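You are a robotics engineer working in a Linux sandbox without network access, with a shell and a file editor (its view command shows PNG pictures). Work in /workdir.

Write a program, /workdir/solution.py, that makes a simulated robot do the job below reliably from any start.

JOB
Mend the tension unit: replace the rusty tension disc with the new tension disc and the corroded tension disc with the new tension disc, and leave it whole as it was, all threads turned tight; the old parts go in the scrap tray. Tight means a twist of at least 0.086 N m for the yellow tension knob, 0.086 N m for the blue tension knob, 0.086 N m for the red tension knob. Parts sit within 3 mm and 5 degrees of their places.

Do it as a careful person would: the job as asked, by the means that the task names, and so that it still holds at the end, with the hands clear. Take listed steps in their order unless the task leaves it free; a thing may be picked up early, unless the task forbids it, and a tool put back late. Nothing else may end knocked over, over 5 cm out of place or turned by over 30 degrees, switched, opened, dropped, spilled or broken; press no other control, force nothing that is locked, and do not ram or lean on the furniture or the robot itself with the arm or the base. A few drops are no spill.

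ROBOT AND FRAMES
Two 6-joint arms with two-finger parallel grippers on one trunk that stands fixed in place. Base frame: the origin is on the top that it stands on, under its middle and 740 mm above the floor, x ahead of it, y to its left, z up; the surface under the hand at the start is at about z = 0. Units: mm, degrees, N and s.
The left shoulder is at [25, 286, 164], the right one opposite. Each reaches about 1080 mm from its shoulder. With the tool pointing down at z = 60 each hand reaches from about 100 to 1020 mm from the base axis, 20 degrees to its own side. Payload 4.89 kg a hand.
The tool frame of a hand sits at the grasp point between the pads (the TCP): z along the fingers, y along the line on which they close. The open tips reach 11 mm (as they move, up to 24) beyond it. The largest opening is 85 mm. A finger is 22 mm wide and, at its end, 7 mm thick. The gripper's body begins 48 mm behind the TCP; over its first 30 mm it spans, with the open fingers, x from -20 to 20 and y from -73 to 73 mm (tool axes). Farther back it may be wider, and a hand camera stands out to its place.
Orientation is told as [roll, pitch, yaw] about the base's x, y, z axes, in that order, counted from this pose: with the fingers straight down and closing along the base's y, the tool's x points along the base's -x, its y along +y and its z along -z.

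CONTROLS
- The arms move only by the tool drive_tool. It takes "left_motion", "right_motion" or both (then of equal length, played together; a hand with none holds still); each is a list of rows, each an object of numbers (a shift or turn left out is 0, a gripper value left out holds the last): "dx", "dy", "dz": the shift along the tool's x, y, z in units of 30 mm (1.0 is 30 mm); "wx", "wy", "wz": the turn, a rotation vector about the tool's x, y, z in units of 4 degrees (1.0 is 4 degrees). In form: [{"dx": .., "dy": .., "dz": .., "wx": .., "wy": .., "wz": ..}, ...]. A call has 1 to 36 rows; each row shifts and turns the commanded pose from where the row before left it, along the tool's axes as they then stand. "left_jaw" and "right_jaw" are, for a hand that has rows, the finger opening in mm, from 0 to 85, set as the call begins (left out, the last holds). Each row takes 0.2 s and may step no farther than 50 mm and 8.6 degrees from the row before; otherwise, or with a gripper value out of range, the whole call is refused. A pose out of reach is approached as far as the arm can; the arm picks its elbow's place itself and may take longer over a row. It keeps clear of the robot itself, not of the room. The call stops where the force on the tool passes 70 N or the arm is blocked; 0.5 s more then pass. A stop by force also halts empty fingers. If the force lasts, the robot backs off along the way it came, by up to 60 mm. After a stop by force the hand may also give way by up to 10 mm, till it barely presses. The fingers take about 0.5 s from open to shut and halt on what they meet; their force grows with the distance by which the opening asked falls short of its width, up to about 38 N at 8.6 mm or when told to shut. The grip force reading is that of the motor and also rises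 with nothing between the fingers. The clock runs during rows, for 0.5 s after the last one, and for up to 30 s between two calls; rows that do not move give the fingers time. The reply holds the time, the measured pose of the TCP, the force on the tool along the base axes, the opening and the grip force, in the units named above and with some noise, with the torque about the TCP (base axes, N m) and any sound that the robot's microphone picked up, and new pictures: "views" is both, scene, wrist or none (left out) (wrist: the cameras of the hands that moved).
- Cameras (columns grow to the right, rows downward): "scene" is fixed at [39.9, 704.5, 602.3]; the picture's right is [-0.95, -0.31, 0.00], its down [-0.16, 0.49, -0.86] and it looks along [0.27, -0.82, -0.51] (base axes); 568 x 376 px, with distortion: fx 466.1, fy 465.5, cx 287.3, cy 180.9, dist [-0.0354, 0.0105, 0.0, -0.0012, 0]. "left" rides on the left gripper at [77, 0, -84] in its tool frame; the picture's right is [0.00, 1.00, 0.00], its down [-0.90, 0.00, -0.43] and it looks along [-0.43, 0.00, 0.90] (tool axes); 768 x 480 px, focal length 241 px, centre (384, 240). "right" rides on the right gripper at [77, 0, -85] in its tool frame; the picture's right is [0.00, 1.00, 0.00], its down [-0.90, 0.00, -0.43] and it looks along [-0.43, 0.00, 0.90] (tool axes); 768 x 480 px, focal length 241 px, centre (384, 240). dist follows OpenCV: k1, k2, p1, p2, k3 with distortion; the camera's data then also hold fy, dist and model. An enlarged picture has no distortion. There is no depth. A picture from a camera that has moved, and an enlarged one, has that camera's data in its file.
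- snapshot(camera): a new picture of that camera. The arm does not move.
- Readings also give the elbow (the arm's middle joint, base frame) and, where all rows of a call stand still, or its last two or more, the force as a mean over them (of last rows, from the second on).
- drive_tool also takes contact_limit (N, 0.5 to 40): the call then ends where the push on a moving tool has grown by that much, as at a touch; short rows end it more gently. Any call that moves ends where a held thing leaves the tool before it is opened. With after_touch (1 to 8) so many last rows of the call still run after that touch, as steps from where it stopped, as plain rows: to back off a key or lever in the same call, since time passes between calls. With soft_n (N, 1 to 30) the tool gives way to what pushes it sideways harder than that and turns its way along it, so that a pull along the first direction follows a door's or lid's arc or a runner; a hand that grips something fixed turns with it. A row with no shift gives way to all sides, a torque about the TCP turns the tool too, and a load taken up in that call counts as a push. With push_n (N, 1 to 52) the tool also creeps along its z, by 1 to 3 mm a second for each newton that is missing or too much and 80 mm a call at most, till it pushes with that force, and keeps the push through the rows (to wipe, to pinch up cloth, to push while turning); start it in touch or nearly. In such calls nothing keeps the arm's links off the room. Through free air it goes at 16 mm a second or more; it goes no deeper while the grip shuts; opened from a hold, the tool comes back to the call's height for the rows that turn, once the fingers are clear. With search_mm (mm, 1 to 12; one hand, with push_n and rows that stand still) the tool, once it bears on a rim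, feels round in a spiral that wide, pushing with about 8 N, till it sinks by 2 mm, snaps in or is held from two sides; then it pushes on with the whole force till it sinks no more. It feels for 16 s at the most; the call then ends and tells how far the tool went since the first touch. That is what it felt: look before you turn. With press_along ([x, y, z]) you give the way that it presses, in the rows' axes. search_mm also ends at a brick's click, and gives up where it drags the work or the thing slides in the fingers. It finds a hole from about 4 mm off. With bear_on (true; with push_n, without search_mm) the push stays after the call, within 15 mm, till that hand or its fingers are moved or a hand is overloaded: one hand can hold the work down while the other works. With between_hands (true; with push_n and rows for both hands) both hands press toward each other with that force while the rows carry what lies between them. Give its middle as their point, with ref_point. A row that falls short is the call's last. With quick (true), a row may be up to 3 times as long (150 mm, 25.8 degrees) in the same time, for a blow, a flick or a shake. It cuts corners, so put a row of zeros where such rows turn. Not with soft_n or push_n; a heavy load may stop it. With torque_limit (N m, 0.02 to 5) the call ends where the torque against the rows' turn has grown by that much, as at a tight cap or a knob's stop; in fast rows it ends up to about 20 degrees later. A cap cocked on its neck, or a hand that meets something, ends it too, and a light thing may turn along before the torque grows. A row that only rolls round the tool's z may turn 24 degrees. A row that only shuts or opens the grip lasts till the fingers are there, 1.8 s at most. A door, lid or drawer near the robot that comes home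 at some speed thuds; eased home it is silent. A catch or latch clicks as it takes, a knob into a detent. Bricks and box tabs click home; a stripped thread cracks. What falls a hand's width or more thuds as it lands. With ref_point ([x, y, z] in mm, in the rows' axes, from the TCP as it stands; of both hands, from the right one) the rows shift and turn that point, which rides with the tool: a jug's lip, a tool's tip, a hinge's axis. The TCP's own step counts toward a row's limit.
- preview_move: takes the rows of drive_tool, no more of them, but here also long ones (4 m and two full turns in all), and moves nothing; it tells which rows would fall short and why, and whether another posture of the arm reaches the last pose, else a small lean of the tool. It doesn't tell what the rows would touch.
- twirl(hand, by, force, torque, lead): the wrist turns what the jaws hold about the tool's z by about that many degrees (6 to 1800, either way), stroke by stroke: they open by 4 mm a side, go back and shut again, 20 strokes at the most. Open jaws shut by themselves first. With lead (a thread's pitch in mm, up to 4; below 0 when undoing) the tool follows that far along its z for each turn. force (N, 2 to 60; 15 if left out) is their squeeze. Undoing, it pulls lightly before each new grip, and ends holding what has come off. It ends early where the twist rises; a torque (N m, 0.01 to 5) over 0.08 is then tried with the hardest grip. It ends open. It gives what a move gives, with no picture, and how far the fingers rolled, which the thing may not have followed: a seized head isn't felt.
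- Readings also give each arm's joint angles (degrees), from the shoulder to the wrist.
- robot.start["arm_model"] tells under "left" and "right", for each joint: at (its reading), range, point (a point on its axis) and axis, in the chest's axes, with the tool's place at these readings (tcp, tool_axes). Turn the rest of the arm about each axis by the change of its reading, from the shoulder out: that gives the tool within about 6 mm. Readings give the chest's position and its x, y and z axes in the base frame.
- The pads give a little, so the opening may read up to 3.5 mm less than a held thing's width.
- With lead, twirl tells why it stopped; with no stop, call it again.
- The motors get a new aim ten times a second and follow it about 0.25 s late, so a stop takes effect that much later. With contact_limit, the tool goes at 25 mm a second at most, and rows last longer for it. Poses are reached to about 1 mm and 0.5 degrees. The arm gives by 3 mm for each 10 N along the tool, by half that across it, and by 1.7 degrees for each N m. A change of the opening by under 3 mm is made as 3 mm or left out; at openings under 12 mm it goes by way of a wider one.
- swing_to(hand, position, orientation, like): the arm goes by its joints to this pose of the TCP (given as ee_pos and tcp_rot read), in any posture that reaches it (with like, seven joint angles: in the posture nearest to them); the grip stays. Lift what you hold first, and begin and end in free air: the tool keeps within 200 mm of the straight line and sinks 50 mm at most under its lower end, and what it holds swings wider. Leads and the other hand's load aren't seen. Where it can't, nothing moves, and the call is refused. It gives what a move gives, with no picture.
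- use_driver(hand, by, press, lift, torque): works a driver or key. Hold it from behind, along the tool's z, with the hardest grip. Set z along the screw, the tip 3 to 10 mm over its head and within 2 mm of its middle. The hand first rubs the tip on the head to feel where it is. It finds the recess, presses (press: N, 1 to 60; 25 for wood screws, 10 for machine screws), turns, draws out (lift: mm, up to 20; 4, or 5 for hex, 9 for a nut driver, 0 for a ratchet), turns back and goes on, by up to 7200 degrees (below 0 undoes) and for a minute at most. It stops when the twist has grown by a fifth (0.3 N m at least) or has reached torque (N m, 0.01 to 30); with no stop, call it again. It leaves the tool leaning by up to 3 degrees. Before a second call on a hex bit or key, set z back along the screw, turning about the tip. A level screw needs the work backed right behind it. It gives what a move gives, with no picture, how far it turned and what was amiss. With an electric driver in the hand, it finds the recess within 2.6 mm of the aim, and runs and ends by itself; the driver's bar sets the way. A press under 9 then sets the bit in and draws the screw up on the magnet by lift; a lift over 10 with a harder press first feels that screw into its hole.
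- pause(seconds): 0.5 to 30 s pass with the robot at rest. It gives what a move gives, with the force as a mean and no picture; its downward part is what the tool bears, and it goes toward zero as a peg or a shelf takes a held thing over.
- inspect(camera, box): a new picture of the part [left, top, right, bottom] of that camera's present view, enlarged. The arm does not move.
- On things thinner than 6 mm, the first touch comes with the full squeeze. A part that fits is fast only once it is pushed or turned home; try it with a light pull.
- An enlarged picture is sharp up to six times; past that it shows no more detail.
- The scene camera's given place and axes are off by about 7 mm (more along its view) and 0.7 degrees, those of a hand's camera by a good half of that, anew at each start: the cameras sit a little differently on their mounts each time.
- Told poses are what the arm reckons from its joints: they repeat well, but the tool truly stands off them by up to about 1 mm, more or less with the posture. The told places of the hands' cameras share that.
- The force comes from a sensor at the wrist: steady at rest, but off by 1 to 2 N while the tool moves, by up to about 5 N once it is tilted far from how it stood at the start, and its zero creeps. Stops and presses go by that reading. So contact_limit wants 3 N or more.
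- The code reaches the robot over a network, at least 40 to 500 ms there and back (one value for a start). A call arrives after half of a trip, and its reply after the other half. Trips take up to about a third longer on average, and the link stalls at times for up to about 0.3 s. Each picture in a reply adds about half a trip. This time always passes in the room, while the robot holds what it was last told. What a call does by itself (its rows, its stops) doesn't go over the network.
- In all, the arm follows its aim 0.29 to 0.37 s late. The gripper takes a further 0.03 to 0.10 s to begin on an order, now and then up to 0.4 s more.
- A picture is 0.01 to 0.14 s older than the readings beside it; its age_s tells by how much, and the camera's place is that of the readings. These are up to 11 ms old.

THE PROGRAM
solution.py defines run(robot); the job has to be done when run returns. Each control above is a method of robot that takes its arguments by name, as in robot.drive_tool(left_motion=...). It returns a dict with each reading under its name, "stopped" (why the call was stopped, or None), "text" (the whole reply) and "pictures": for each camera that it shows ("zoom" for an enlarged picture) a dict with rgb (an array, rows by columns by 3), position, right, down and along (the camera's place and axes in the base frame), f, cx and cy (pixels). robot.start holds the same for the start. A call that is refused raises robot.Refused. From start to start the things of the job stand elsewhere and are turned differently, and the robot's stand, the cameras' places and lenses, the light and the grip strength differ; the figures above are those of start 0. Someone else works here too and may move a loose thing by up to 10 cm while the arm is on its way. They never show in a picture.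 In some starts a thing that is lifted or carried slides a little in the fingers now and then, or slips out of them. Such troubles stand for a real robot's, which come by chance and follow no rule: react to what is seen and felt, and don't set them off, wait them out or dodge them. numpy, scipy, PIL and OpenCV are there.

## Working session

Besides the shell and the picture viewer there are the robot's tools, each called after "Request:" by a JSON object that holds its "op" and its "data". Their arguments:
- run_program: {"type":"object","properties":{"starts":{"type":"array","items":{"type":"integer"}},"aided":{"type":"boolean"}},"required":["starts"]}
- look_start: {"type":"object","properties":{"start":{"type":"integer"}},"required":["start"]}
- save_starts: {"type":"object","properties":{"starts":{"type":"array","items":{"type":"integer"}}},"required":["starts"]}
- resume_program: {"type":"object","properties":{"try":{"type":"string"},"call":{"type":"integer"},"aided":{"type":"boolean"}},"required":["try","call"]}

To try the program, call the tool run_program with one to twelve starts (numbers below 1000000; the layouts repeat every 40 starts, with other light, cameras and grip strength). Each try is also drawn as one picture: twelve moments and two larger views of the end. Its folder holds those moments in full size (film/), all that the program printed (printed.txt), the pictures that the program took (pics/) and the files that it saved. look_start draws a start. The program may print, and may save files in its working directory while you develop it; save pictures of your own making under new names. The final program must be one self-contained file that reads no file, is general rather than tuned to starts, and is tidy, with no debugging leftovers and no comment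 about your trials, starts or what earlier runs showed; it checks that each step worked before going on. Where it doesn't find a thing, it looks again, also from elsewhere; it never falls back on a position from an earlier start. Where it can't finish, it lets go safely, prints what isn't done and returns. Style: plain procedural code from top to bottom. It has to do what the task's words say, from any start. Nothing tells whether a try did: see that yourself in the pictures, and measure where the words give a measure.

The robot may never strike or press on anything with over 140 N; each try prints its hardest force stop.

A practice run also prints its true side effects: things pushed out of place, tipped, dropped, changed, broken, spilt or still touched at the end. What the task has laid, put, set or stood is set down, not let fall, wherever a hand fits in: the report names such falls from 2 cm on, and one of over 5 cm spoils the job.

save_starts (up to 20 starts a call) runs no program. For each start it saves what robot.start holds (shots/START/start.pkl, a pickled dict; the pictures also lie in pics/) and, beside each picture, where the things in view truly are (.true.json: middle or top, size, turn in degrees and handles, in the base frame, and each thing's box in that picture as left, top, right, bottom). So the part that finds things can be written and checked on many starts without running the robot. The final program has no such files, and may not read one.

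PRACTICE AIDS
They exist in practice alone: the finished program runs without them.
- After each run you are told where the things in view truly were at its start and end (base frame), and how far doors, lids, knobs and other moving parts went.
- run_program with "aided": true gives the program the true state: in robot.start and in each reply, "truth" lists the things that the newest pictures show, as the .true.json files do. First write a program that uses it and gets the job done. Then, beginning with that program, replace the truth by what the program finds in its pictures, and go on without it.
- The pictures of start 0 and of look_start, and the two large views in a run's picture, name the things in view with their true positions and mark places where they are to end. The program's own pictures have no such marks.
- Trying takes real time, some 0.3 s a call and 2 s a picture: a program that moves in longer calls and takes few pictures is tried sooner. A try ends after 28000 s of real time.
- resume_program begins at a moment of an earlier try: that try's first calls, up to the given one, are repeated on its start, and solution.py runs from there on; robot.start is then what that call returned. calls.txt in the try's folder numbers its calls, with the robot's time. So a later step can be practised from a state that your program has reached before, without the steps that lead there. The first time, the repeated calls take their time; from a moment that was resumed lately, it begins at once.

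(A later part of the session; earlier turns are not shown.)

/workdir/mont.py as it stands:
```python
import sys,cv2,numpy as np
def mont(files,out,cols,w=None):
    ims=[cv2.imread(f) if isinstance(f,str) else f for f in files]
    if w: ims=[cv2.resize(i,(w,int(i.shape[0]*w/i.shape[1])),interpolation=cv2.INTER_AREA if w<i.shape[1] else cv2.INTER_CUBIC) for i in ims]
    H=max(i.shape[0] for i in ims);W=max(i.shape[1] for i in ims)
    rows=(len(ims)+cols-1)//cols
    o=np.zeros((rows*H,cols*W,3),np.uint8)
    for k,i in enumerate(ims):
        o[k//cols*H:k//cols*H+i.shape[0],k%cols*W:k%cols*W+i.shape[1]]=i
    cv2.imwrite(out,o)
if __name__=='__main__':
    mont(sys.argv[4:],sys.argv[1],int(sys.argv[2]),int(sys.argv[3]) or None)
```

View /workdir/v/a.png

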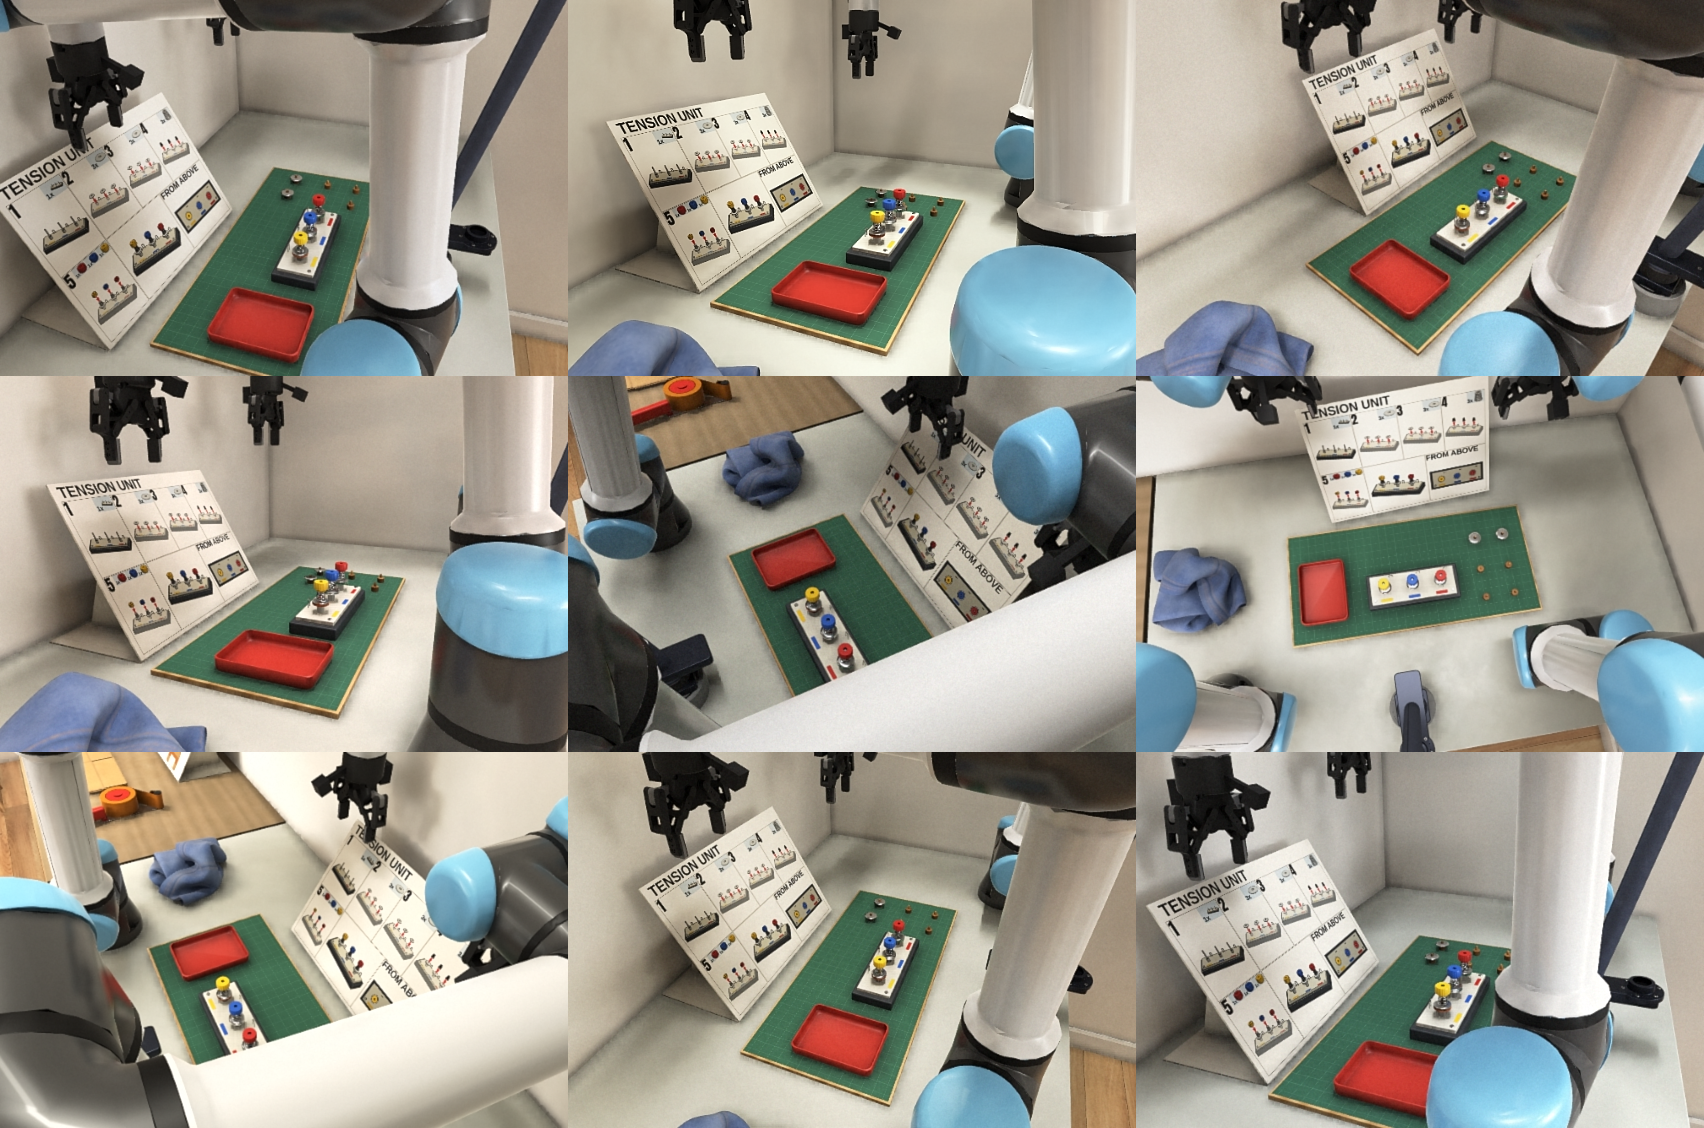

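```bash
cd /workdir; cat > show_truth.py <<'E'
import json,sys,pickle
for s in range(40):
    th={}
    for c in ['scene','left','right']:
        for t in json.load(open(f'shots/{s}/pics/000_{c}.true.json'))['things']:
            th[(t['name'],tuple(t.get('centre',t.get('top'))))]=t
    d=pickle.load(open(f'shots/{s}/start.pkl','rb'))
    o=[]
    for k in sorted(th):
        t=th[k]; n=k[0]
        if n in('tension spring','scrap tray','repair board') : continue
        if n=='tension disc' and k[1][2]>40: continue
        o.append(n[:4]+(n[8] if n.startswith('tension') else '')+str([int(x) for x in k[1]]).replace(' ','')+(str(int(t['yaw'])) if t['yaw'] not in(-90,0) else ''))
    print(s,' '.join(o),'L',[int(x) for x in d['left_ee_pos']],'R',[int(x) for x in d['right_ee_pos']])
E
python3 show_truth.py
```

```text
0 blue[220,10,87] red [220,-55,87] rust[220,75,55] tensd[320,-230,23] tensd[320,-160,23] tensu[536,122,133]-94 tray[240,225,13] yell[220,75,87] L [538, 157, 290] R [495, -262, 349]
1 blue[320,-40,87] corr[320,-105,55] red [320,-105,87] rust[320,25,55] tensd[420,-280,23] tensd[420,-210,23] tensu[631,27,133]-91 tray[340,175,13] yell[320,25,87] L [544, 134, 364] R [510, -382, 303]
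2 blue[320,60,87] corr[320,-5,55] red [320,-5,87] rust[320,125,55] tensd[420,-180,23] tensd[420,-110,23] tensu[627,-17,133]-87 tray[340,275,13] yell[320,125,87] L [506, 241, 366] R [542, -144, 305]
3 blue[320,60,87] corr[320,-5,55] red [320,-5,87] rust[320,125,55] tensd[420,-180,23] tensd[420,-110,23] tensu[632,130,133]-89 tray[340,275,13] yell[320,125,87] L [583, 257, 304] R [542, -142, 332]
4 blue[270,-40,87] corr[270,-105,55] red [270,-105,87] rust[270,25,55] tensd[370,-280,23] tensd[370,-210,23] tensu[584,41,133]-89 tray[290,175,13] yell[270,25,87] L [549, 111, 273] R [471, -304, 342]
5 blue[270,-40,87] corr[270,-105,55] red [270,-105,87] rust[270,25,55] tensd[370,-280,23] tensd[370,-210,23] tensu[584,-61,133]-86 tray[290,175,13] yell[270,25,87] L [542, 142, 357] R [479, -291, 363]
6 blue[220,10,87] red [220,-55,87] rust[220,75,55] tensd[320,-230,23] tensd[320,-160,23] tensu[541,21,133] tray[240,225,13] yell[220,75,87] L [538, 156, 307] R [473, -300, 305]
7 blue[270,10,87] red [270,-55,87] rust[270,75,55] tensd[370,-230,23] tensd[370,-160,23] tensu[585,36,133]-91 tray[290,225,13] yell[270,75,87] L [520, 209, 362] R [497, -259, 288]
8 blue[220,10,87] red [220,-55,87] rust[220,75,55] tensd[320,-230,23] tensd[320,-160,23] tensu[520,82,133]-88 tray[240,225,13] yell[220,75,87] L [526, 191, 299] R [518, -211, 354]
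9 blue[320,110,87] corr[320,45,55] red [320,45,87] rust[320,175,55] tensd[420,-130,23] tensd[420,-60,23] tensu[619,96,133] tray[340,325,13] yell[320,175,87] L [550, 402, 283] R [609, -148, 294]
10 blue[220,60,87] red [220,-5,87] rust[220,125,55] tensd[320,-180,23] tensd[320,-110,23] tensu[537,34,133]-93 tray[240,275,13] yell[220,125,87] L [572, 283, 361] R [542, -143, 347]
11 blue[220,10,87] red [220,-55,87] tensd[320,-230,23] tensd[320,-160,23] tensu[540,30,133]-88 tray[240,225,13] yell[220,75,87] L [553, 241, 377] R [489, -273, 292]
12 blue[220,10,87] red [220,-55,87] tensd[320,-230,23] tensd[320,-160,23] tensu[519,38,133]-89 tray[240,225,13] yell[220,75,87] L [542, 144, 326] R [549, -229, 329]
13 blue[270,-40,87] red [270,-105,87] tensb[270,-40,50] tensd[370,-280,23] tensd[370,-210,23] tensu[572,18,133]-93 yell[270,25,87] L [551, 97, 304] R [590, -525, 335]
14 blue[320,60,87] corr[320,-5,55] red [320,-5,87] rust[320,125,55] tensd[420,-180,23] tensd[420,-110,23] tensu[618,-2,133]-89 tray[340,275,13] yell[320,125,87] L [511, 230, 330] R [624, -247, 334]
15 blue[220,10,87] red [220,-55,87] tensd[320,-230,23] tensd[320,-160,23] tensu[524,-19,133]-88 tray[240,225,13] yell[220,75,87] L [541, 147, 367] R [556, -279, 277]
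16 blue[220,60,87] red [220,-5,87] tensd[320,-180,23] tensd[320,-110,23] tensu[522,182,133]-89 tray[240,275,13] yell[220,125,87] L [463, 316, 368] R [584, -205, 283]
17 blue[220,-40,87] corr[220,-105,55] red [220,-105,87] rust[220,25,55] tensd[320,-280,23] tensd[320,-210,23] tensu[527,-52,133]-93 tray[240,175,13] yell[220,25,87] L [474, 26, 284] R [575, -479, 335]
18 blue[220,10,87] corr[220,-55,55] red [220,-55,87] rust[220,75,55] tensd[320,-230,23] tensd[320,-160,23] tensu[535,-62,133]-91 tray[240,225,13] yell[220,75,87] L [542, 145, 310] R [506, -240, 319]
19 blue[220,60,87] red [220,-5,87] tensd[320,-180,23] tensd[320,-110,23] tensu[516,32,133] tray[240,275,13] yell[220,125,87] L [535, 332, 338] R [522, -204, 310]
20 blue[270,-90,87] corr[270,-155,55] red [270,-155,87] rust[270,-25,55] tensd[370,-330,23] tensd[370,-260,23] tensu[586,-62,133]-91 tray[290,125,13] yell[270,-25,87] L [388, -8, 363] R [427, -481, 305]
21 blue[220,10,87] red [220,-55,87] rust[220,75,55] tensd[320,-230,23] tensd[320,-160,23] tensu[531,-64,133]-92 tray[240,225,13] yell[220,75,87] L [540, 149, 327] R [568, -329, 329]
22 blue[220,10,87] red [220,-55,87] rust[220,75,55] tensd[320,-230,23] tensd[320,-160,23] tensu[531,-9,133]-88 tray[240,225,13] yell[220,75,87] L [539, 154, 288] R [507, -239, 284]
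23 blue[270,110,87] corr[270,45,55] red [270,45,87] rust[270,175,55] tensd[370,-130,23] tensd[370,-60,23] tensu[572,140,133]-89 tray[290,325,13] yell[270,175,87] L [523, 400, 340] R [559, -40, 311]
24 blue[220,10,87] corr[220,-55,55] red [220,-55,87] rust[220,75,55] tensd[320,-230,23] tensd[320,-160,23] tensu[526,28,133]-88 tray[240,225,13] yell[220,75,87] L [518, 214, 359] R [564, -280, 273]
25 blue[220,10,87] red [220,-55,87] rust[220,75,55] tensd[320,-230,23] tensd[320,-160,23] tensu[543,125,133]-91 tray[240,225,13] yell[220,75,87] L [527, 189, 277] R [506, -241, 324]
26 blue[220,-40,87] red [220,-105,87] rust[220,25,55] tensd[320,-280,23] tensd[320,-210,23] tensu[529,-14,133]-94 tray[240,175,13] yell[220,25,87] L [559, 40, 310] R [584, -539, 365]
27 blue[220,10,87] red [220,-55,87] tensd[320,-230,23] tensd[320,-160,23] tensu[526,-30,133]-92 tray[240,225,13] yell[220,75,87] L [520, 208, 319] R [507, -239, 334]
28 blue[270,-40,87] red [270,-105,87] tensb[270,-40,50] tensd[370,-280,23] tensd[370,-210,23] tensu[578,-111,133]-89 tray[290,175,13] yell[270,25,87] L [541, 146, 296] R [493, -432, 324]
29 blue[270,60,87] red [270,-5,87] rust[270,125,55] tensd[370,-180,23] tensd[370,-110,23] tensu[572,53,133]-92 tray[290,275,13] yell[270,125,87] L [514, 225, 343] R [625, -183, 293]
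30 blue[270,110,87] corr[270,45,55] red [270,45,87] rust[270,175,55] tensd[370,-130,23] tensd[370,-60,23] tensu[571,162,133]-88 tray[290,325,13] yell[270,175,87] L [594, 423, 299] R [547, -122, 276]
31 blue[320,110,87] corr[320,45,55] red [320,45,87] rust[320,175,55] tensd[420,-130,23] tensd[420,-60,23] tensu[637,132,133] tray[340,325,13] yell[320,175,87] L [664, 446, 299] R [541, -145, 291]
32 blue[220,-40,87] red [220,-105,87] tensd[320,-280,23] tensd[320,-210,23] tensu[516,-89,133]-91 tray[240,175,13] yell[220,25,87] L [555, 78, 356] R [523, -470, 275]
33 blue[320,-90,87] corr[320,-155,55] red [320,-155,87] rust[320,-25,55] tensd[420,-330,23] tensd[420,-260,23] tensu[636,-187,133]-88 tray[340,125,13] yell[320,-25,87] L [640, 94, 273] R [409, -435, 353]
34 blue[220,-40,87] red [220,-105,87] rust[220,25,55] tensd[320,-280,23] tensd[320,-210,23] tensu[536,40,133]-91 tray[240,175,13] yell[220,25,87] L [559, 40, 310] R [518, -499, 290]
35 blue[220,10,87] corr[220,-55,55] red [220,-55,87] rust[220,75,55] tensd[320,-230,23] tensd[320,-160,23] tensu[526,0,133]-91 tray[240,225,13] yell[220,75,87] L [536, 166, 281] R [495, -264, 370]
36 blue[270,-40,87] red [270,-105,87] rust[270,25,55] tensd[370,-280,23] tensd[370,-210,23] tensu[582,-20,133]-85 tray[290,175,13] yell[270,25,87] L [553, 89, 310] R [581, -438, 334]
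37 blue[320,60,87] corr[320,-5,55] red [320,-5,87] rust[320,125,55] tensd[420,-180,23] tensd[420,-110,23] tensu[621,74,133]-92 tray[340,275,13] yell[320,125,87] L [504, 245, 320] R [519, -211, 356]
38 blue[220,10,87] corr[220,-55,55] red [220,-55,87] rust[220,75,55] tensd[320,-230,23] tensd[320,-160,23] tensu[525,60,133]-91 tray[240,225,13] yell[220,75,87] L [541, 148, 320] R [474, -299, 295]
39 blue[270,-40,87] corr[270,-105,55] red [270,-105,87] rust[270,25,55] tensd[370,-280,23] tensd[370,-210,23] tensu[587,-70,133]-91 tray[290,175,13] yell[270,25,87] L [552, 99, 330] R [600, -446, 314]
```

```bash
cd /workdir; cat > lib0.py <<'E'
import numpy as np, cv2, pickle
from scipy.spatial.transform import Rotation as Rot
R0=np.diag([-1.,1,-1])
def rot_of(rpy): return Rot.from_euler('xyz',rpy,degrees=True).as_matrix()@R0
class S: pass
st=S()
def upd(r):
    st.r=r; return r
def pose(h): return np.array(st.r[h+'_ee_pos'],float),rot_of(st.r[h+'_tcp_rot'])
def rows_to(p0,Ra,p1,Rb,step=40,astep=8):
    rv=Rot.from_matrix(Ra.T@Rb).as_rotvec()
    n=int(max(1,np.ceil(np.linalg.norm(p1-p0)/step),np.ceil(np.degrees(np.linalg.norm(rv))/astep)))
    rows=[]
    for k in range(n):
        Rk=Ra@Rot.from_rotvec(rv*k/n).as_matrix()
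        d=Rk.T@(p1-p0)/n/30; w=np.degrees(rv)/n/4
        rows.append(dict(dx=float(d[0]),dy=float(d[1]),dz=float(d[2]),wx=float(w[0]),wy=float(w[1]),wz=float(w[2])))
    return rows
def move(robot,h,p,rpy=(0,0,0),jaw=None,step=40,**kw):
    p0,Ra=pose(h)
    rows=rows_to(p0,Ra,np.array(p,float),rot_of(rpy),step)
    if jaw is not None: kw[h+'_jaw']=jaw
    while rows:
        r=upd(robot.drive_tool(**{h+'_motion':rows[:36]},**kw)); rows=rows[36:]
    rep(h,'move %s'%(np.round(p,1),))
    return r
def rep(h,tag):
    r=st.r
    print(tag,'t',r['clock'],r[h+'_ee_pos'],r[h+'_tcp_rot'],'F',r[h+'_ft_force'],'T',r[h+'_wrist_torque'],'gap',r[h+'_finger_gap'],r[h+'_gripper_force'],'stop',r['stopped'])
def proj(pic,P):
    d=np.array(P,float)-pic['position']
    z=d@pic['along']
    return np.array([pic['cx']+pic['f']*(d@pic['right'])/z,pic['cy']+pic['f']*(d@pic['down'])/z])
def zoom(robot,h,pic,P,half=64):
    u,v=proj(pic,P)
    return robot.inspect(camera=h,box=[int(u-half),int(v-half*0.625),int(u+half),int(v+half*0.625)])
E
cat lib0.py > solution.py; cat >> solution.py <<'E'
def run(robot):
    upd(robot.start)
    for h in('left','right'):
        p,_=pose(h); move(robot,h,[p[0],p[1],380])
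    move(robot,'left',[400,450,380])
    h='right'
    move(robot,h,[250,-60,330],views='wrist')
    pic=move(robot,h,[230,-40,200],views='wrist')['pictures'][h]
    r=zoom(robot,h,pic,[270,-40,60],100); print(r['text']); print({k:v for k,v in r['pictures']['zoom'].items() if k!='rgb'},r['pictures']['zoom']['rgb'].shape)
    print({k:v for k,v in pic.items() if k!='rgb'})
    for y in (25,-40,-105):
        pic=move(robot,h,[220,y,110],views='wrist')['pictures'][h]
        zoom(robot,h,pic,[270,y,70])
    pic=move(robot,h,[260,-240,110],views='wrist')['pictures'][h]
    zoom(robot,h,pic,[295,-210,20])
    pic=move(robot,h,[330,-240,70],views='wrist')['pictures'][h]
    zoom(robot,h,pic,[370,-210,20])
    pic=move(robot,h,[400,-40,250],views='wrist')['pictures'][h]
    pic=move(robot,h,[380,-60,220],rpy=(0,-35,0),views='wrist')['pictures'][h]
    zoom(robot,h,pic,[584,-61,133],200)
    zoom(robot,h,pic,[584,-61,200],100)
    print(st.r['text'])
E
```

```text
(no output)
```

Request:
{"op": "run_program", "data": {"starts": [5]}}

```text
start 5: the program ran to its end; ended at 28 s after 20 calls; force stops 0; side effects: none; picture: runs/003_start5/film.png
truly, at the start (base frame, mm): tension disc middle [370.0, -210.0, 23.0], turned -90.0 degrees; tension disc middle [270.0, 25.0, 59.0], turned -90.0 degrees; tension spring middle [270.0, 25.0, 70.0], turned -90.0 degrees; tension disc middle [270.0, -40.0, 55.0], turned -90.0 degrees; tension disc middle [270.0, -40.0, 59.0], turned -90.0 degrees; tension spring middle [270.0, -40.0, 70.0], turned -90.0 degrees; tension disc middle [370.0, -280.0, 23.0], turned -90.0 degrees; tension disc middle [270.0, -105.0, 59.0], turned -90.0 degrees; tension spring middle [270.0, -105.0, 70.0], turned -90.0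 degrees; yellow tension knob middle [270.0, 25.0, 87.0], turned -90.0 degrees; blue tension knob middle [270.0, -40.0, 87.0], turned -90.0 degrees; red tension knob middle [270.0, -105.0, 87.0], turned -90.0 degrees; rusty tension disc middle [270.0, 25.0, 55.0], turned -90.0 degrees; corroded tension disc middle [270.0, -105.0, 55.0], turned -90.0 degrees; tray top [290.0, 175.0, 13.0], turned 0.0 degrees; tension unit leaflet middle [584.0, -61.0, 133.0], turned -86.0 degrees
truly, at the end (base frame, mm): tension disc middle [370.0, -210.0, 23.0], turned -90.0 degrees; tension disc middle [270.0, 25.0, 59.0], turned -90.0 degrees; tension disc middle [270.0, -40.0, 59.0], turned -90.0 degrees; tension disc middle [370.0, -280.0, 23.0], turned -90.0 degrees; yellow tension knob middle [270.0, 25.0, 87.0], turned -90.0 degrees; blue tension knob middle [270.0, -40.0, 87.0], turned -90.0 degrees; tray top [290.0, 175.0, 13.0], turned 0.0 degrees; tension bracket middle [270.0, -40.0, 50.0], turned -90.0 degrees; repair board middle [310.0, -40.0, 15.0], turned -90.0 degrees; tension unit leaflet middle [584.0, -61.0, 133.0], turned -86.0 degrees; scrap tray middle [290.0, 175.0, 20.0], turned 0.0 degrees; small blue jeans middle [349.0, 484.0, 30.0], its own corners (two of the hem, then the upper outer ends) [[342.0, 495.0, 2.0], [266.0, 487.0, 6.0], [246.0, 430.0, 16.0], [343.0, 543.0, 61.0]], the middle of its top edge [352.0, 471.0, 37.0], 22% lying open
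 F [0.2, -1.4, -0.4] T [0.22, 0.01, 0.0] gap 85.1 0.1 stop None
move [250 -60 330] t 8.0 [249.8, -60.3, 330.2] [-0.2, -0.1, 0.0] F [0.5, -0.2, 0.2] T [0.02, 0.08, 0.0] gap 85.1 0.0 stop None
move [230 -40 200] t 10.0 [229.5, -39.7, 200.6] [0.1, 0.1, -0.1] F [0.3, 0.5, 0.1] T [-0.09, 0.05, 0.01] gap 85.1 0.0 stop None
3.84 times; it has an f, cx and cy of its own
{'position': array([152.8, -39.9, 285.8]), 'right': array([0.002 , 1.    , 0.0037]), 'down': array([ 0.9029, -0.0034,  0.43  ]), 'along': array([ 0.43  ,  0.0025, -0.9029]), 'f': 925.4, 'cx': 387.8, 'cy': 211.2, 'age_s': 0.045} (480, 768, 3)
{'position': array([152.9, -39.7, 286. ]), 'right': array([0.0022, 1.    , 0.0025]), 'down': array([ 0.9029, -0.003 ,  0.4298]), 'along': array([ 0.4299,  0.0013, -0.9029]), 'f': 241.0, 'cx': 384.0, 'cy': 240.0, 'age_s': 0.035}
move [220  25 110] t 12.4 [220.4, 24.9, 110.1] [0.0, 0.1, -0.1] F [-0.2, 0.1, 0.5] T [-0.04, -0.01, 0.0] gap 85.1 0.1 stop None
move [220 -40 110] t 14.5 [219.7, -39.7, 109.6] [0.4, 0.1, -0.1] F [-0.2, 0.5, 0.2] T [-0.09, -0.02, 0.0] gap 85.1 0.0 stop None
move [ 220 -105  110] t 16.6 [220.4, -104.6, 110.5] [-0.2, -0.3, 0.5] F [0.3, 0.3, -0.1] T [-0.07, 0.04, 0.0] gap 85.1 0.0 stop None
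move [ 260 -240  110] t 19.1 [258.7, -240.1, 110.4] [-0.1, 0.2, -0.1] F [-0.3, 0.5, 0.3] T [-0.1, -0.03, 0.0] gap 85.1 0.0 stop None
move [ 330 -240   70] t 21.5 [330.9, -240.6, 70.3] [0.1, 0.0, -0.1] F [-0.1, 0.0, 0.2] T [-0.05, -0.01, -0.01] gap 85.1 0.1 stop None
move [400 -40 250] t 24.5 [399.5, -39.8, 249.3] [0.0, -0.1, -0.1] F [0.0, 0.1, 0.0] T [-0.02, 0.01, -0.01] gap 85.1 0.1 stop None
move [380 -60 220] t 26.8 [380.5, -59.4, 220.6] [0.2, -35.1, -0.1] F [0.6, -0.6, 1.7] T [0.06, 0.16, 0.07] gap 85.1 0.2 stop None
clock: 26.8
left_ee_pos: [400.5, 450.1, 379.5]
left_tcp_rot: [-0.1, 0.0, 0.0]
left_ft_force: [0.3, -1.6, -0.4]
left_wrist_torque: [0.25, 0.02, -0.01]
left_finger_gap: 85.1
left_gripper_force: 0.1
left_joint angles: [-28.2, -23.8, 0.0, 103.7, 79.9, 89.9, -28.2]
left_elbow: [-87.9, 332.9, 553.1]
right_ee_pos: [380.5, -59.4, 220.6]
right_tcp_rot: [0.2, -35.1, -0.1]
right_ft_force: [0.6, -0.6, 1.7]
right_wrist_torque: [0.06, 0.16, 0.07]
right_finger_gap: 85.1
right_gripper_force: 0.2
right_joint angles: [43.9, -5.0, 0.0, 128.1, 150.0, 113.4, 38.2]
right_elbow: [27.9, -441.0, 587.1]
right joints allow a turn about the tool's z of: [130.0, -210.0]
chest position: [0.1, 0.0, 163.9]
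chest axes: [[1.0, 0.0, 0.0], [0.0, 1.0, 0.0], [0.0, 0.0, 1.0]]
```

```bash
cd /workdir; ls runs/003_start5 runs/003_start5/pics; cat runs/003_start5/calls.txt | cut -c1-200; cat runs/003_start5/printed.txt | head -5
```

```text
runs/003_start5:
calls.txt
film
film.png
pics
printed.txt
solution.py

runs/003_start5/pics:
000_left.json
000_left.png
000_right.json
000_right.png
000_scene.json
000_scene.png
005_right.json
005_right.png
006_right.json
006_right.png
007_zoom.json
007_zoom.png
009_right.json
009_right.png
010_zoom.json
010_zoom.png
011_right.json
011_right.png
012_zoom.json
012_zoom.png
013_right.json
013_right.png
015_zoom.json
015_zoom.png
016_right.json
016_right.png
017_zoom.json
017_zoom.png
018_right.json
018_right.png
019_zoom.json
019_zoom.png
021_right.json
021_right.png
022_right.json
022_right.png
023_zoom.json
023_zoom.png
025_zoom.json
025_zoom.png
1 1.1 s drive_tool
2 2.4 s drive_tool
3 5.2 s drive_tool
4 8.0 s drive_tool
5 10.0 s drive_tool
6 10.5 s inspect
7 12.4 s drive_tool
8 12.9 s inspect
9 14.5 s drive_tool
10 15.0 s inspect
11 16.6 s drive_tool
12 17.1 s inspect
13 19.1 s drive_tool
14 19.6 s inspect
15 21.5 s drive_tool
16 21.9 s inspect
17 24.5 s drive_tool
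18 26.8 s drive_tool
19 27.3 s inspect
20 27.8 s inspect
move [542.7 142.3 380. ] t 1.1 [542.5, 142.2, 380.4] [0.0, 0.0, 0.0] F [-0.2, -0.9, -0.5] T [0.13, -0.03, -0.02] gap 85.1 0.0 stop None
move [ 479.1 -291.7  380. ] t 2.4 [479.4, -291.7, 379.8] [0.0, 0.0, 0.0] F [0.2, 0.4, -0.2] T [-0.09, 0.05, -0.02] gap 85.1 0.0 stop None
move [400 450 380] t 5.2 [400.1, 449.9, 379.4] [-0.2, -0.1, 0.0] F [0.2, -1.4, -0.4] T [0.22, 0.01, 0.0] gap 85.1 0.1 stop None
move [250 -60 330] t 8.0 [249.8, -60.3, 330.2] [-0.2, -0.1, 0.0] F [0.5, -0.2, 0.2] T [0.02, 0.08, 0.0] gap 85.1 0.0 stop None
move [230 -40 200] t 10.0 [229.5, -39.7, 200.6] [0.1, 0.1, -0.1] F [0.3, 0.5, 0.1] T [-0.09, 0.05, 0.01] gap 85.1 0.0 stop None
```

```bash
cd /workdir; P=runs/003_start5/pics; python3 mont.py v/a.png 2 0 $P/005_right.png $P/006_right.png $P/007_zoom.png $P/009_right.png $P/010_zoom.png $P/012_zoom.png;  python3 mont.py v/b.png 2 0 $P/015_zoom.png $P/016_right.png $P/017_zoom.png $P/019_zoom.png $P/023_zoom.png $P/025_zoom.png
```

```text
(no output)
```

View /workdir/v/a.png

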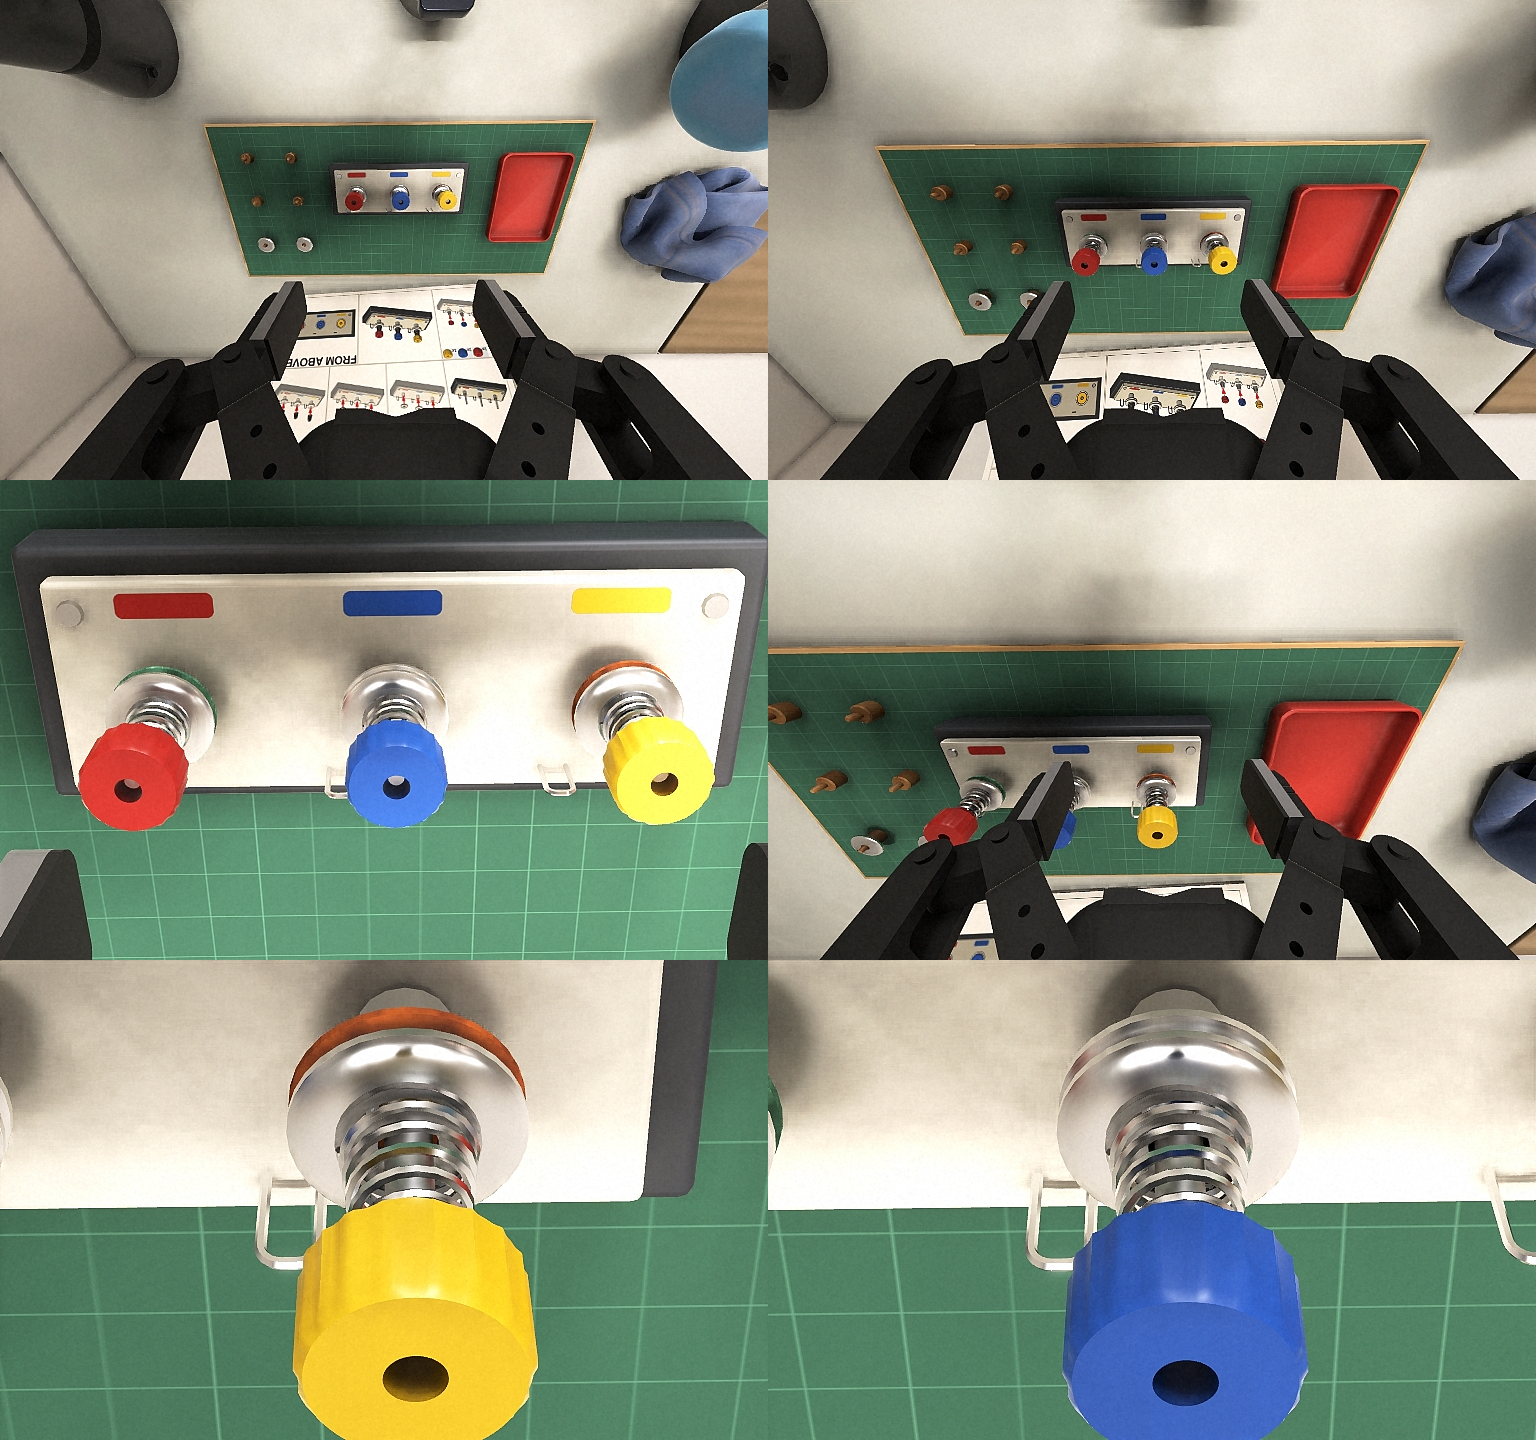

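View /workdir/v/b.png

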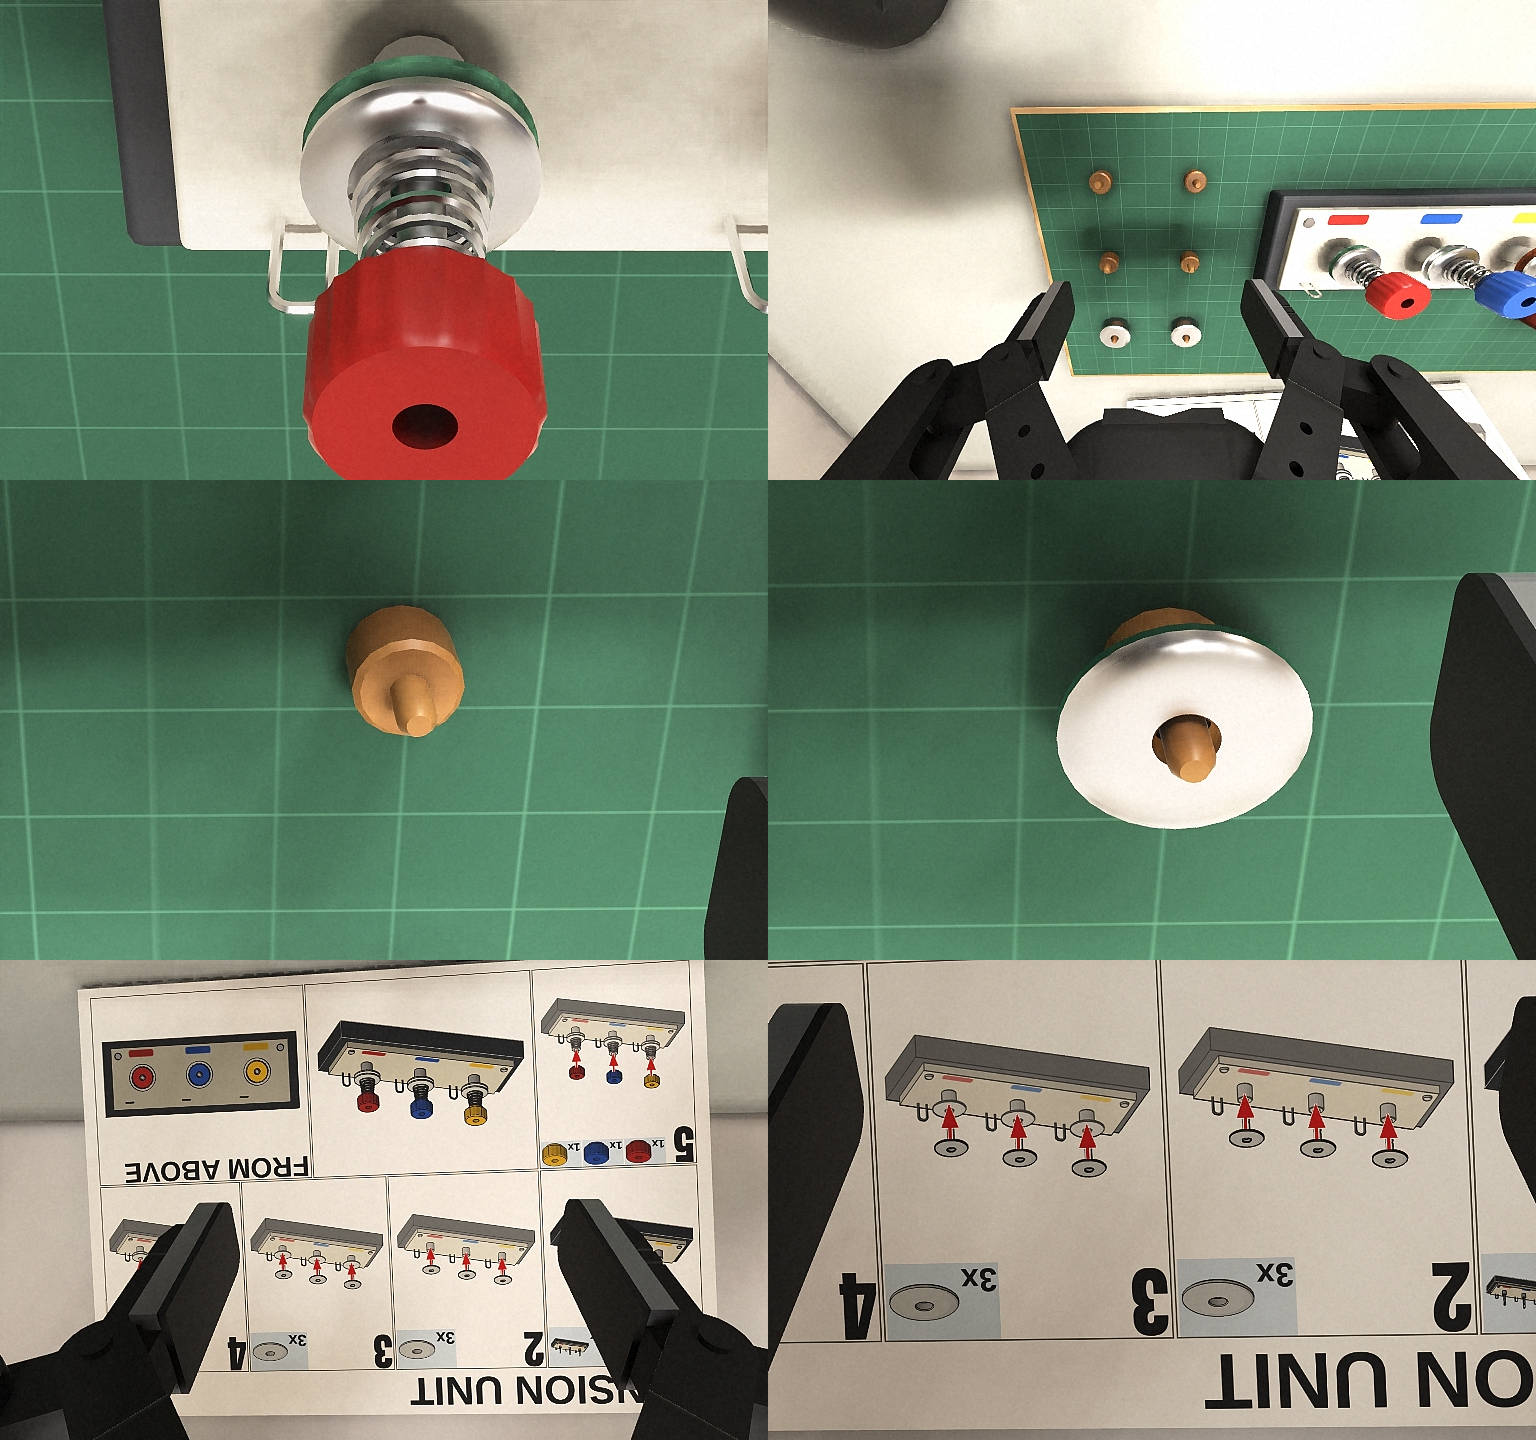

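```bash
cd /workdir; cat lib0.py > solution.py; cat >> solution.py <<'E'
def run(robot):
    upd(robot.start)
    for h in('left','right'):
        p,_=pose(h); move(robot,h,[p[0],p[1],380])
    move(robot,'left',[400,450,380])
    h='right'
    move(robot,h,[380,-60,330])
    move(robot,h,[380,-60,50])
    for k in range(3):
        upd(robot.drive_tool(right_motion=[{}])); rep(h,'zero')
    upd(robot.pause(seconds=1)); rep(h,'pause')
    for k in range(4):
        move(robot,h,[380,-60,50])
    for k in range(4):
        upd(robot.drive_tool(right_motion=[{'dx':0.2/30}])); rep(h,'dx.2')
    for k in range(4):
        upd(robot.drive_tool(right_motion=[{'dx':-0.2/30}])); rep(h,'dx-.2')
    for g in (85,60,40,30,24,18,0):
        move(robot,h,[380,-60,38],jaw=g)
        upd(robot.drive_tool(right_motion=[{'dz':1/30}]*25,contact_limit=4)); rep(h,'touch %d'%g)
        print(st.r['text'].split('\n')[0])
        upd(robot.pause(seconds=0.5)); rep(h,'pause')
    move(robot,h,[380,-60,150],jaw=40)
    move(robot,h,[270,25,150])
    move(robot,h,[270,25,105])
    r=move(robot,h,[270,25,105],views='wrist')
    zoom(robot,h,r['pictures'][h],[270,25,85])
    r=upd(robot.twirl(hand=h,by=-360,force=20,lead=-1.0)); print(r['text']); 
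    upd(robot.snapshot(camera=h))
    r=upd(robot.twirl(hand=h,by=-1800,force=20,lead=-1.0)); print(r['text']);
    print([k for k in r])
    robot.snapshot(camera=h)
E
```

```text
(no output)
```

Request:
{"op": "run_program", "data": {"starts": [5], "aided": true}}

```text
start 5: the program ran to its end; ended at 171 s after 51 calls; force stops 0; side effects: none; picture: runs/004_start5/film.png
truly, at the start (base frame, mm): tension disc middle [370.0, -210.0, 23.0], turned -90.0 degrees; tension disc middle [270.0, 25.0, 59.0], turned -90.0 degrees; tension spring middle [270.0, 25.0, 70.0], turned -90.0 degrees; tension disc middle [270.0, -40.0, 55.0], turned -90.0 degrees; tension disc middle [270.0, -40.0, 59.0], turned -90.0 degrees; tension spring middle [270.0, -40.0, 70.0], turned -90.0 degrees; tension disc middle [370.0, -280.0, 23.0], turned -90.0 degrees; tension disc middle [270.0, -105.0, 59.0], turned -90.0 degrees; tension spring middle [270.0, -105.0, 70.0], turned -90.0 degrees; yellow tension knob middle [270.0, 25.0, 87.0], turned -90.0 degrees; blue tension knob middle [270.0, -40.0, 87.0], turned -90.0 degrees; red tension knob middle [270.0, -105.0, 87.0], turned -90.0 degrees; rusty tension disc middle [270.0, 25.0, 55.0], turned -90.0 degrees; corroded tension disc middle [270.0, -105.0, 55.0], turned -90.0 degrees; tray top [290.0, 175.0, 13.0], turned 0.0 degrees; tension unit leaflet middle [584.0, -61.0, 133.0], turned -86.0 degrees
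truly, at the end (base frame, mm): tension disc middle [370.0, -210.0, 23.0], turned -90.0 degrees; tension disc middle [270.0, 25.0, 59.0], turned -90.0 degrees; tension spring middle [270.0, 25.0, 70.0], turned -90.0 degrees; tension disc middle [270.0, -40.0, 55.0], turned -90.0 degrees; tension disc middle [270.0, -40.0, 59.0], turned -90.0 degrees; tension spring middle [270.0, -40.0, 70.0], turned -90.0 degrees; tension disc middle [370.0, -280.0, 23.0], turned -90.0 degrees; tension disc middle [270.0, -105.0, 59.0], turned -90.0 degrees; tension spring middle [270.0, -105.0, 70.0], turned -90.0 degrees; yellow tension knob middle [270.0, 25.0, 90.0], turned -70.0 degrees; blue tension knob middle [270.0, -40.0, 87.0], turned -90.0 degrees; red tension knob middle [270.0, -105.0, 87.0], turned -90.0 degrees; rusty tension disc middle [270.0, 25.0, 55.0], turned -90.0 degrees; corroded tension disc middle [270.0, -105.0, 55.0], turned -90.0 degrees; tray top [290.0, 175.0, 13.0], turned 0.0 degrees; tension bracket middle [270.0, -40.0, 50.0], turned -90.0 degrees
7] [0.4, -0.1, 0.0] F [0.3, 0.2, 0.1] T [-0.04, 0.05, -0.02] gap 40.1 0.0 stop None
move [270  25 150] t 76.5 [270.3, 25.9, 150.7] [0.1, 0.1, -0.1] F [0.5, -0.1, 0.2] T [-0.01, 0.08, -0.01] gap 40.1 0.0 stop None
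move [270  25 105] t 78.0 [270.2, 24.1, 105.3] [-0.3, 0.3, 0.0] F [0.4, 0.0, 0.6] T [-0.02, 0.06, 0.0] gap 40.1 0.1 stop None
move [270  25 105] t 79.2 [270.0, 24.9, 104.7] [0.2, -0.3, 0.0] F [0.4, -0.2, 0.3] T [0.01, 0.05, -0.01] gap 40.1 0.0 stop None
clock: 106.5
left_ee_pos: [400.2, 449.8, 379.6]
left_tcp_rot: [-0.1, 0.0, 0.0]
left_ft_force: [0.5, -2.0, -0.4]
left_mean force: [0.4, -1.95, -0.4]
left_wrist_torque: [0.29, 0.06, -0.01]
left_finger_gap: 85.1
left_gripper_force: 0.1
left_joint angles: [-28.1, -23.8, 0.0, 103.7, 79.8, 89.9, -28.1]
left_elbow: [-87.9, 332.9, 553.1]
right_ee_pos: [269.9, 24.7, 105.9]
right_tcp_rot: [-0.2, -0.1, 179.8]
right_ft_force: [0.1, 0.3, 0.2]
right_mean force: [0.05, 0.25, 0.06]
right_wrist_torque: [-0.05, 0.0, -0.02]
right_finger_gap: 38.0
right_gripper_force: 0.1
right_joint angles: [48.8, 8.2, 0.0, 119.0, 127.2, 89.8, -131.0]
right_elbow: [94.2, -370.1, 584.9]
chest position: [0.1, 0.0, 163.9]
chest axes: [[1.0, 0.0, 0.0], [0.0, 1.0, 0.0], [0.0, 0.0, 1.0]]
fingers rolled: -360.0
strokes: 3
clock: 170.0
left_ee_pos: [400.2, 449.8, 379.6]
left_tcp_rot: [-0.1, 0.0, 0.0]
left_ft_force: [0.5, -1.9, -0.2]
left_mean force: [0.46, -1.9, -0.3]
left_wrist_torque: [0.27, 0.06, 0.0]
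left_finger_gap: 85.1
left_gripper_force: 0.1
left_joint angles: [-28.1, -23.8, 0.0, 103.7, 79.8, 89.9, -28.1]
left_elbow: [-87.9, 332.9, 553.1]
right_ee_pos: [269.8, 24.8, 107.5]
right_tcp_rot: [0.6, -0.8, -160.4]
right_ft_force: [-0.2, -0.1, 0.3]
right_mean force: [0.1, -0.07, -0.04]
right_wrist_torque: [-0.01, -0.03, -0.01]
right_finger_gap: 37.6
right_gripper_force: 0.0
right_joint angles: [49.0, 8.4, 0.0, 118.1, 125.6, 90.1, -150.6]
right_elbow: [96.2, -367.9, 584.0]
chest position: [0.1, 0.0, 163.9]
chest axes: [[1.0, 0.0, 0.0], [0.0, 1.0, 0.0], [0.0, 0.0, 1.0]]
fingers rolled: -740.0
strokes: 5
['stopped', 'text', 'clock', 'left_ee_pos', 'left_tcp_rot', 'left_ft_force', 'left_mean force', 'left_wrist_torque', 'left_finger_gap', 'left_gripper_force', 'left_joint angles', 'left_elbow', 'right_ee_pos', 'right_tcp_rot', 'right_ft_force', 'right_mean force', 'right_wrist_torque', 'right_finger_gap', 'right_gripper_force', 'right_joint angles', 'right_elbow', 'chest position', 'chest axes', 'fingers rolled', 'strokes', 'truth', 'pictures']
```

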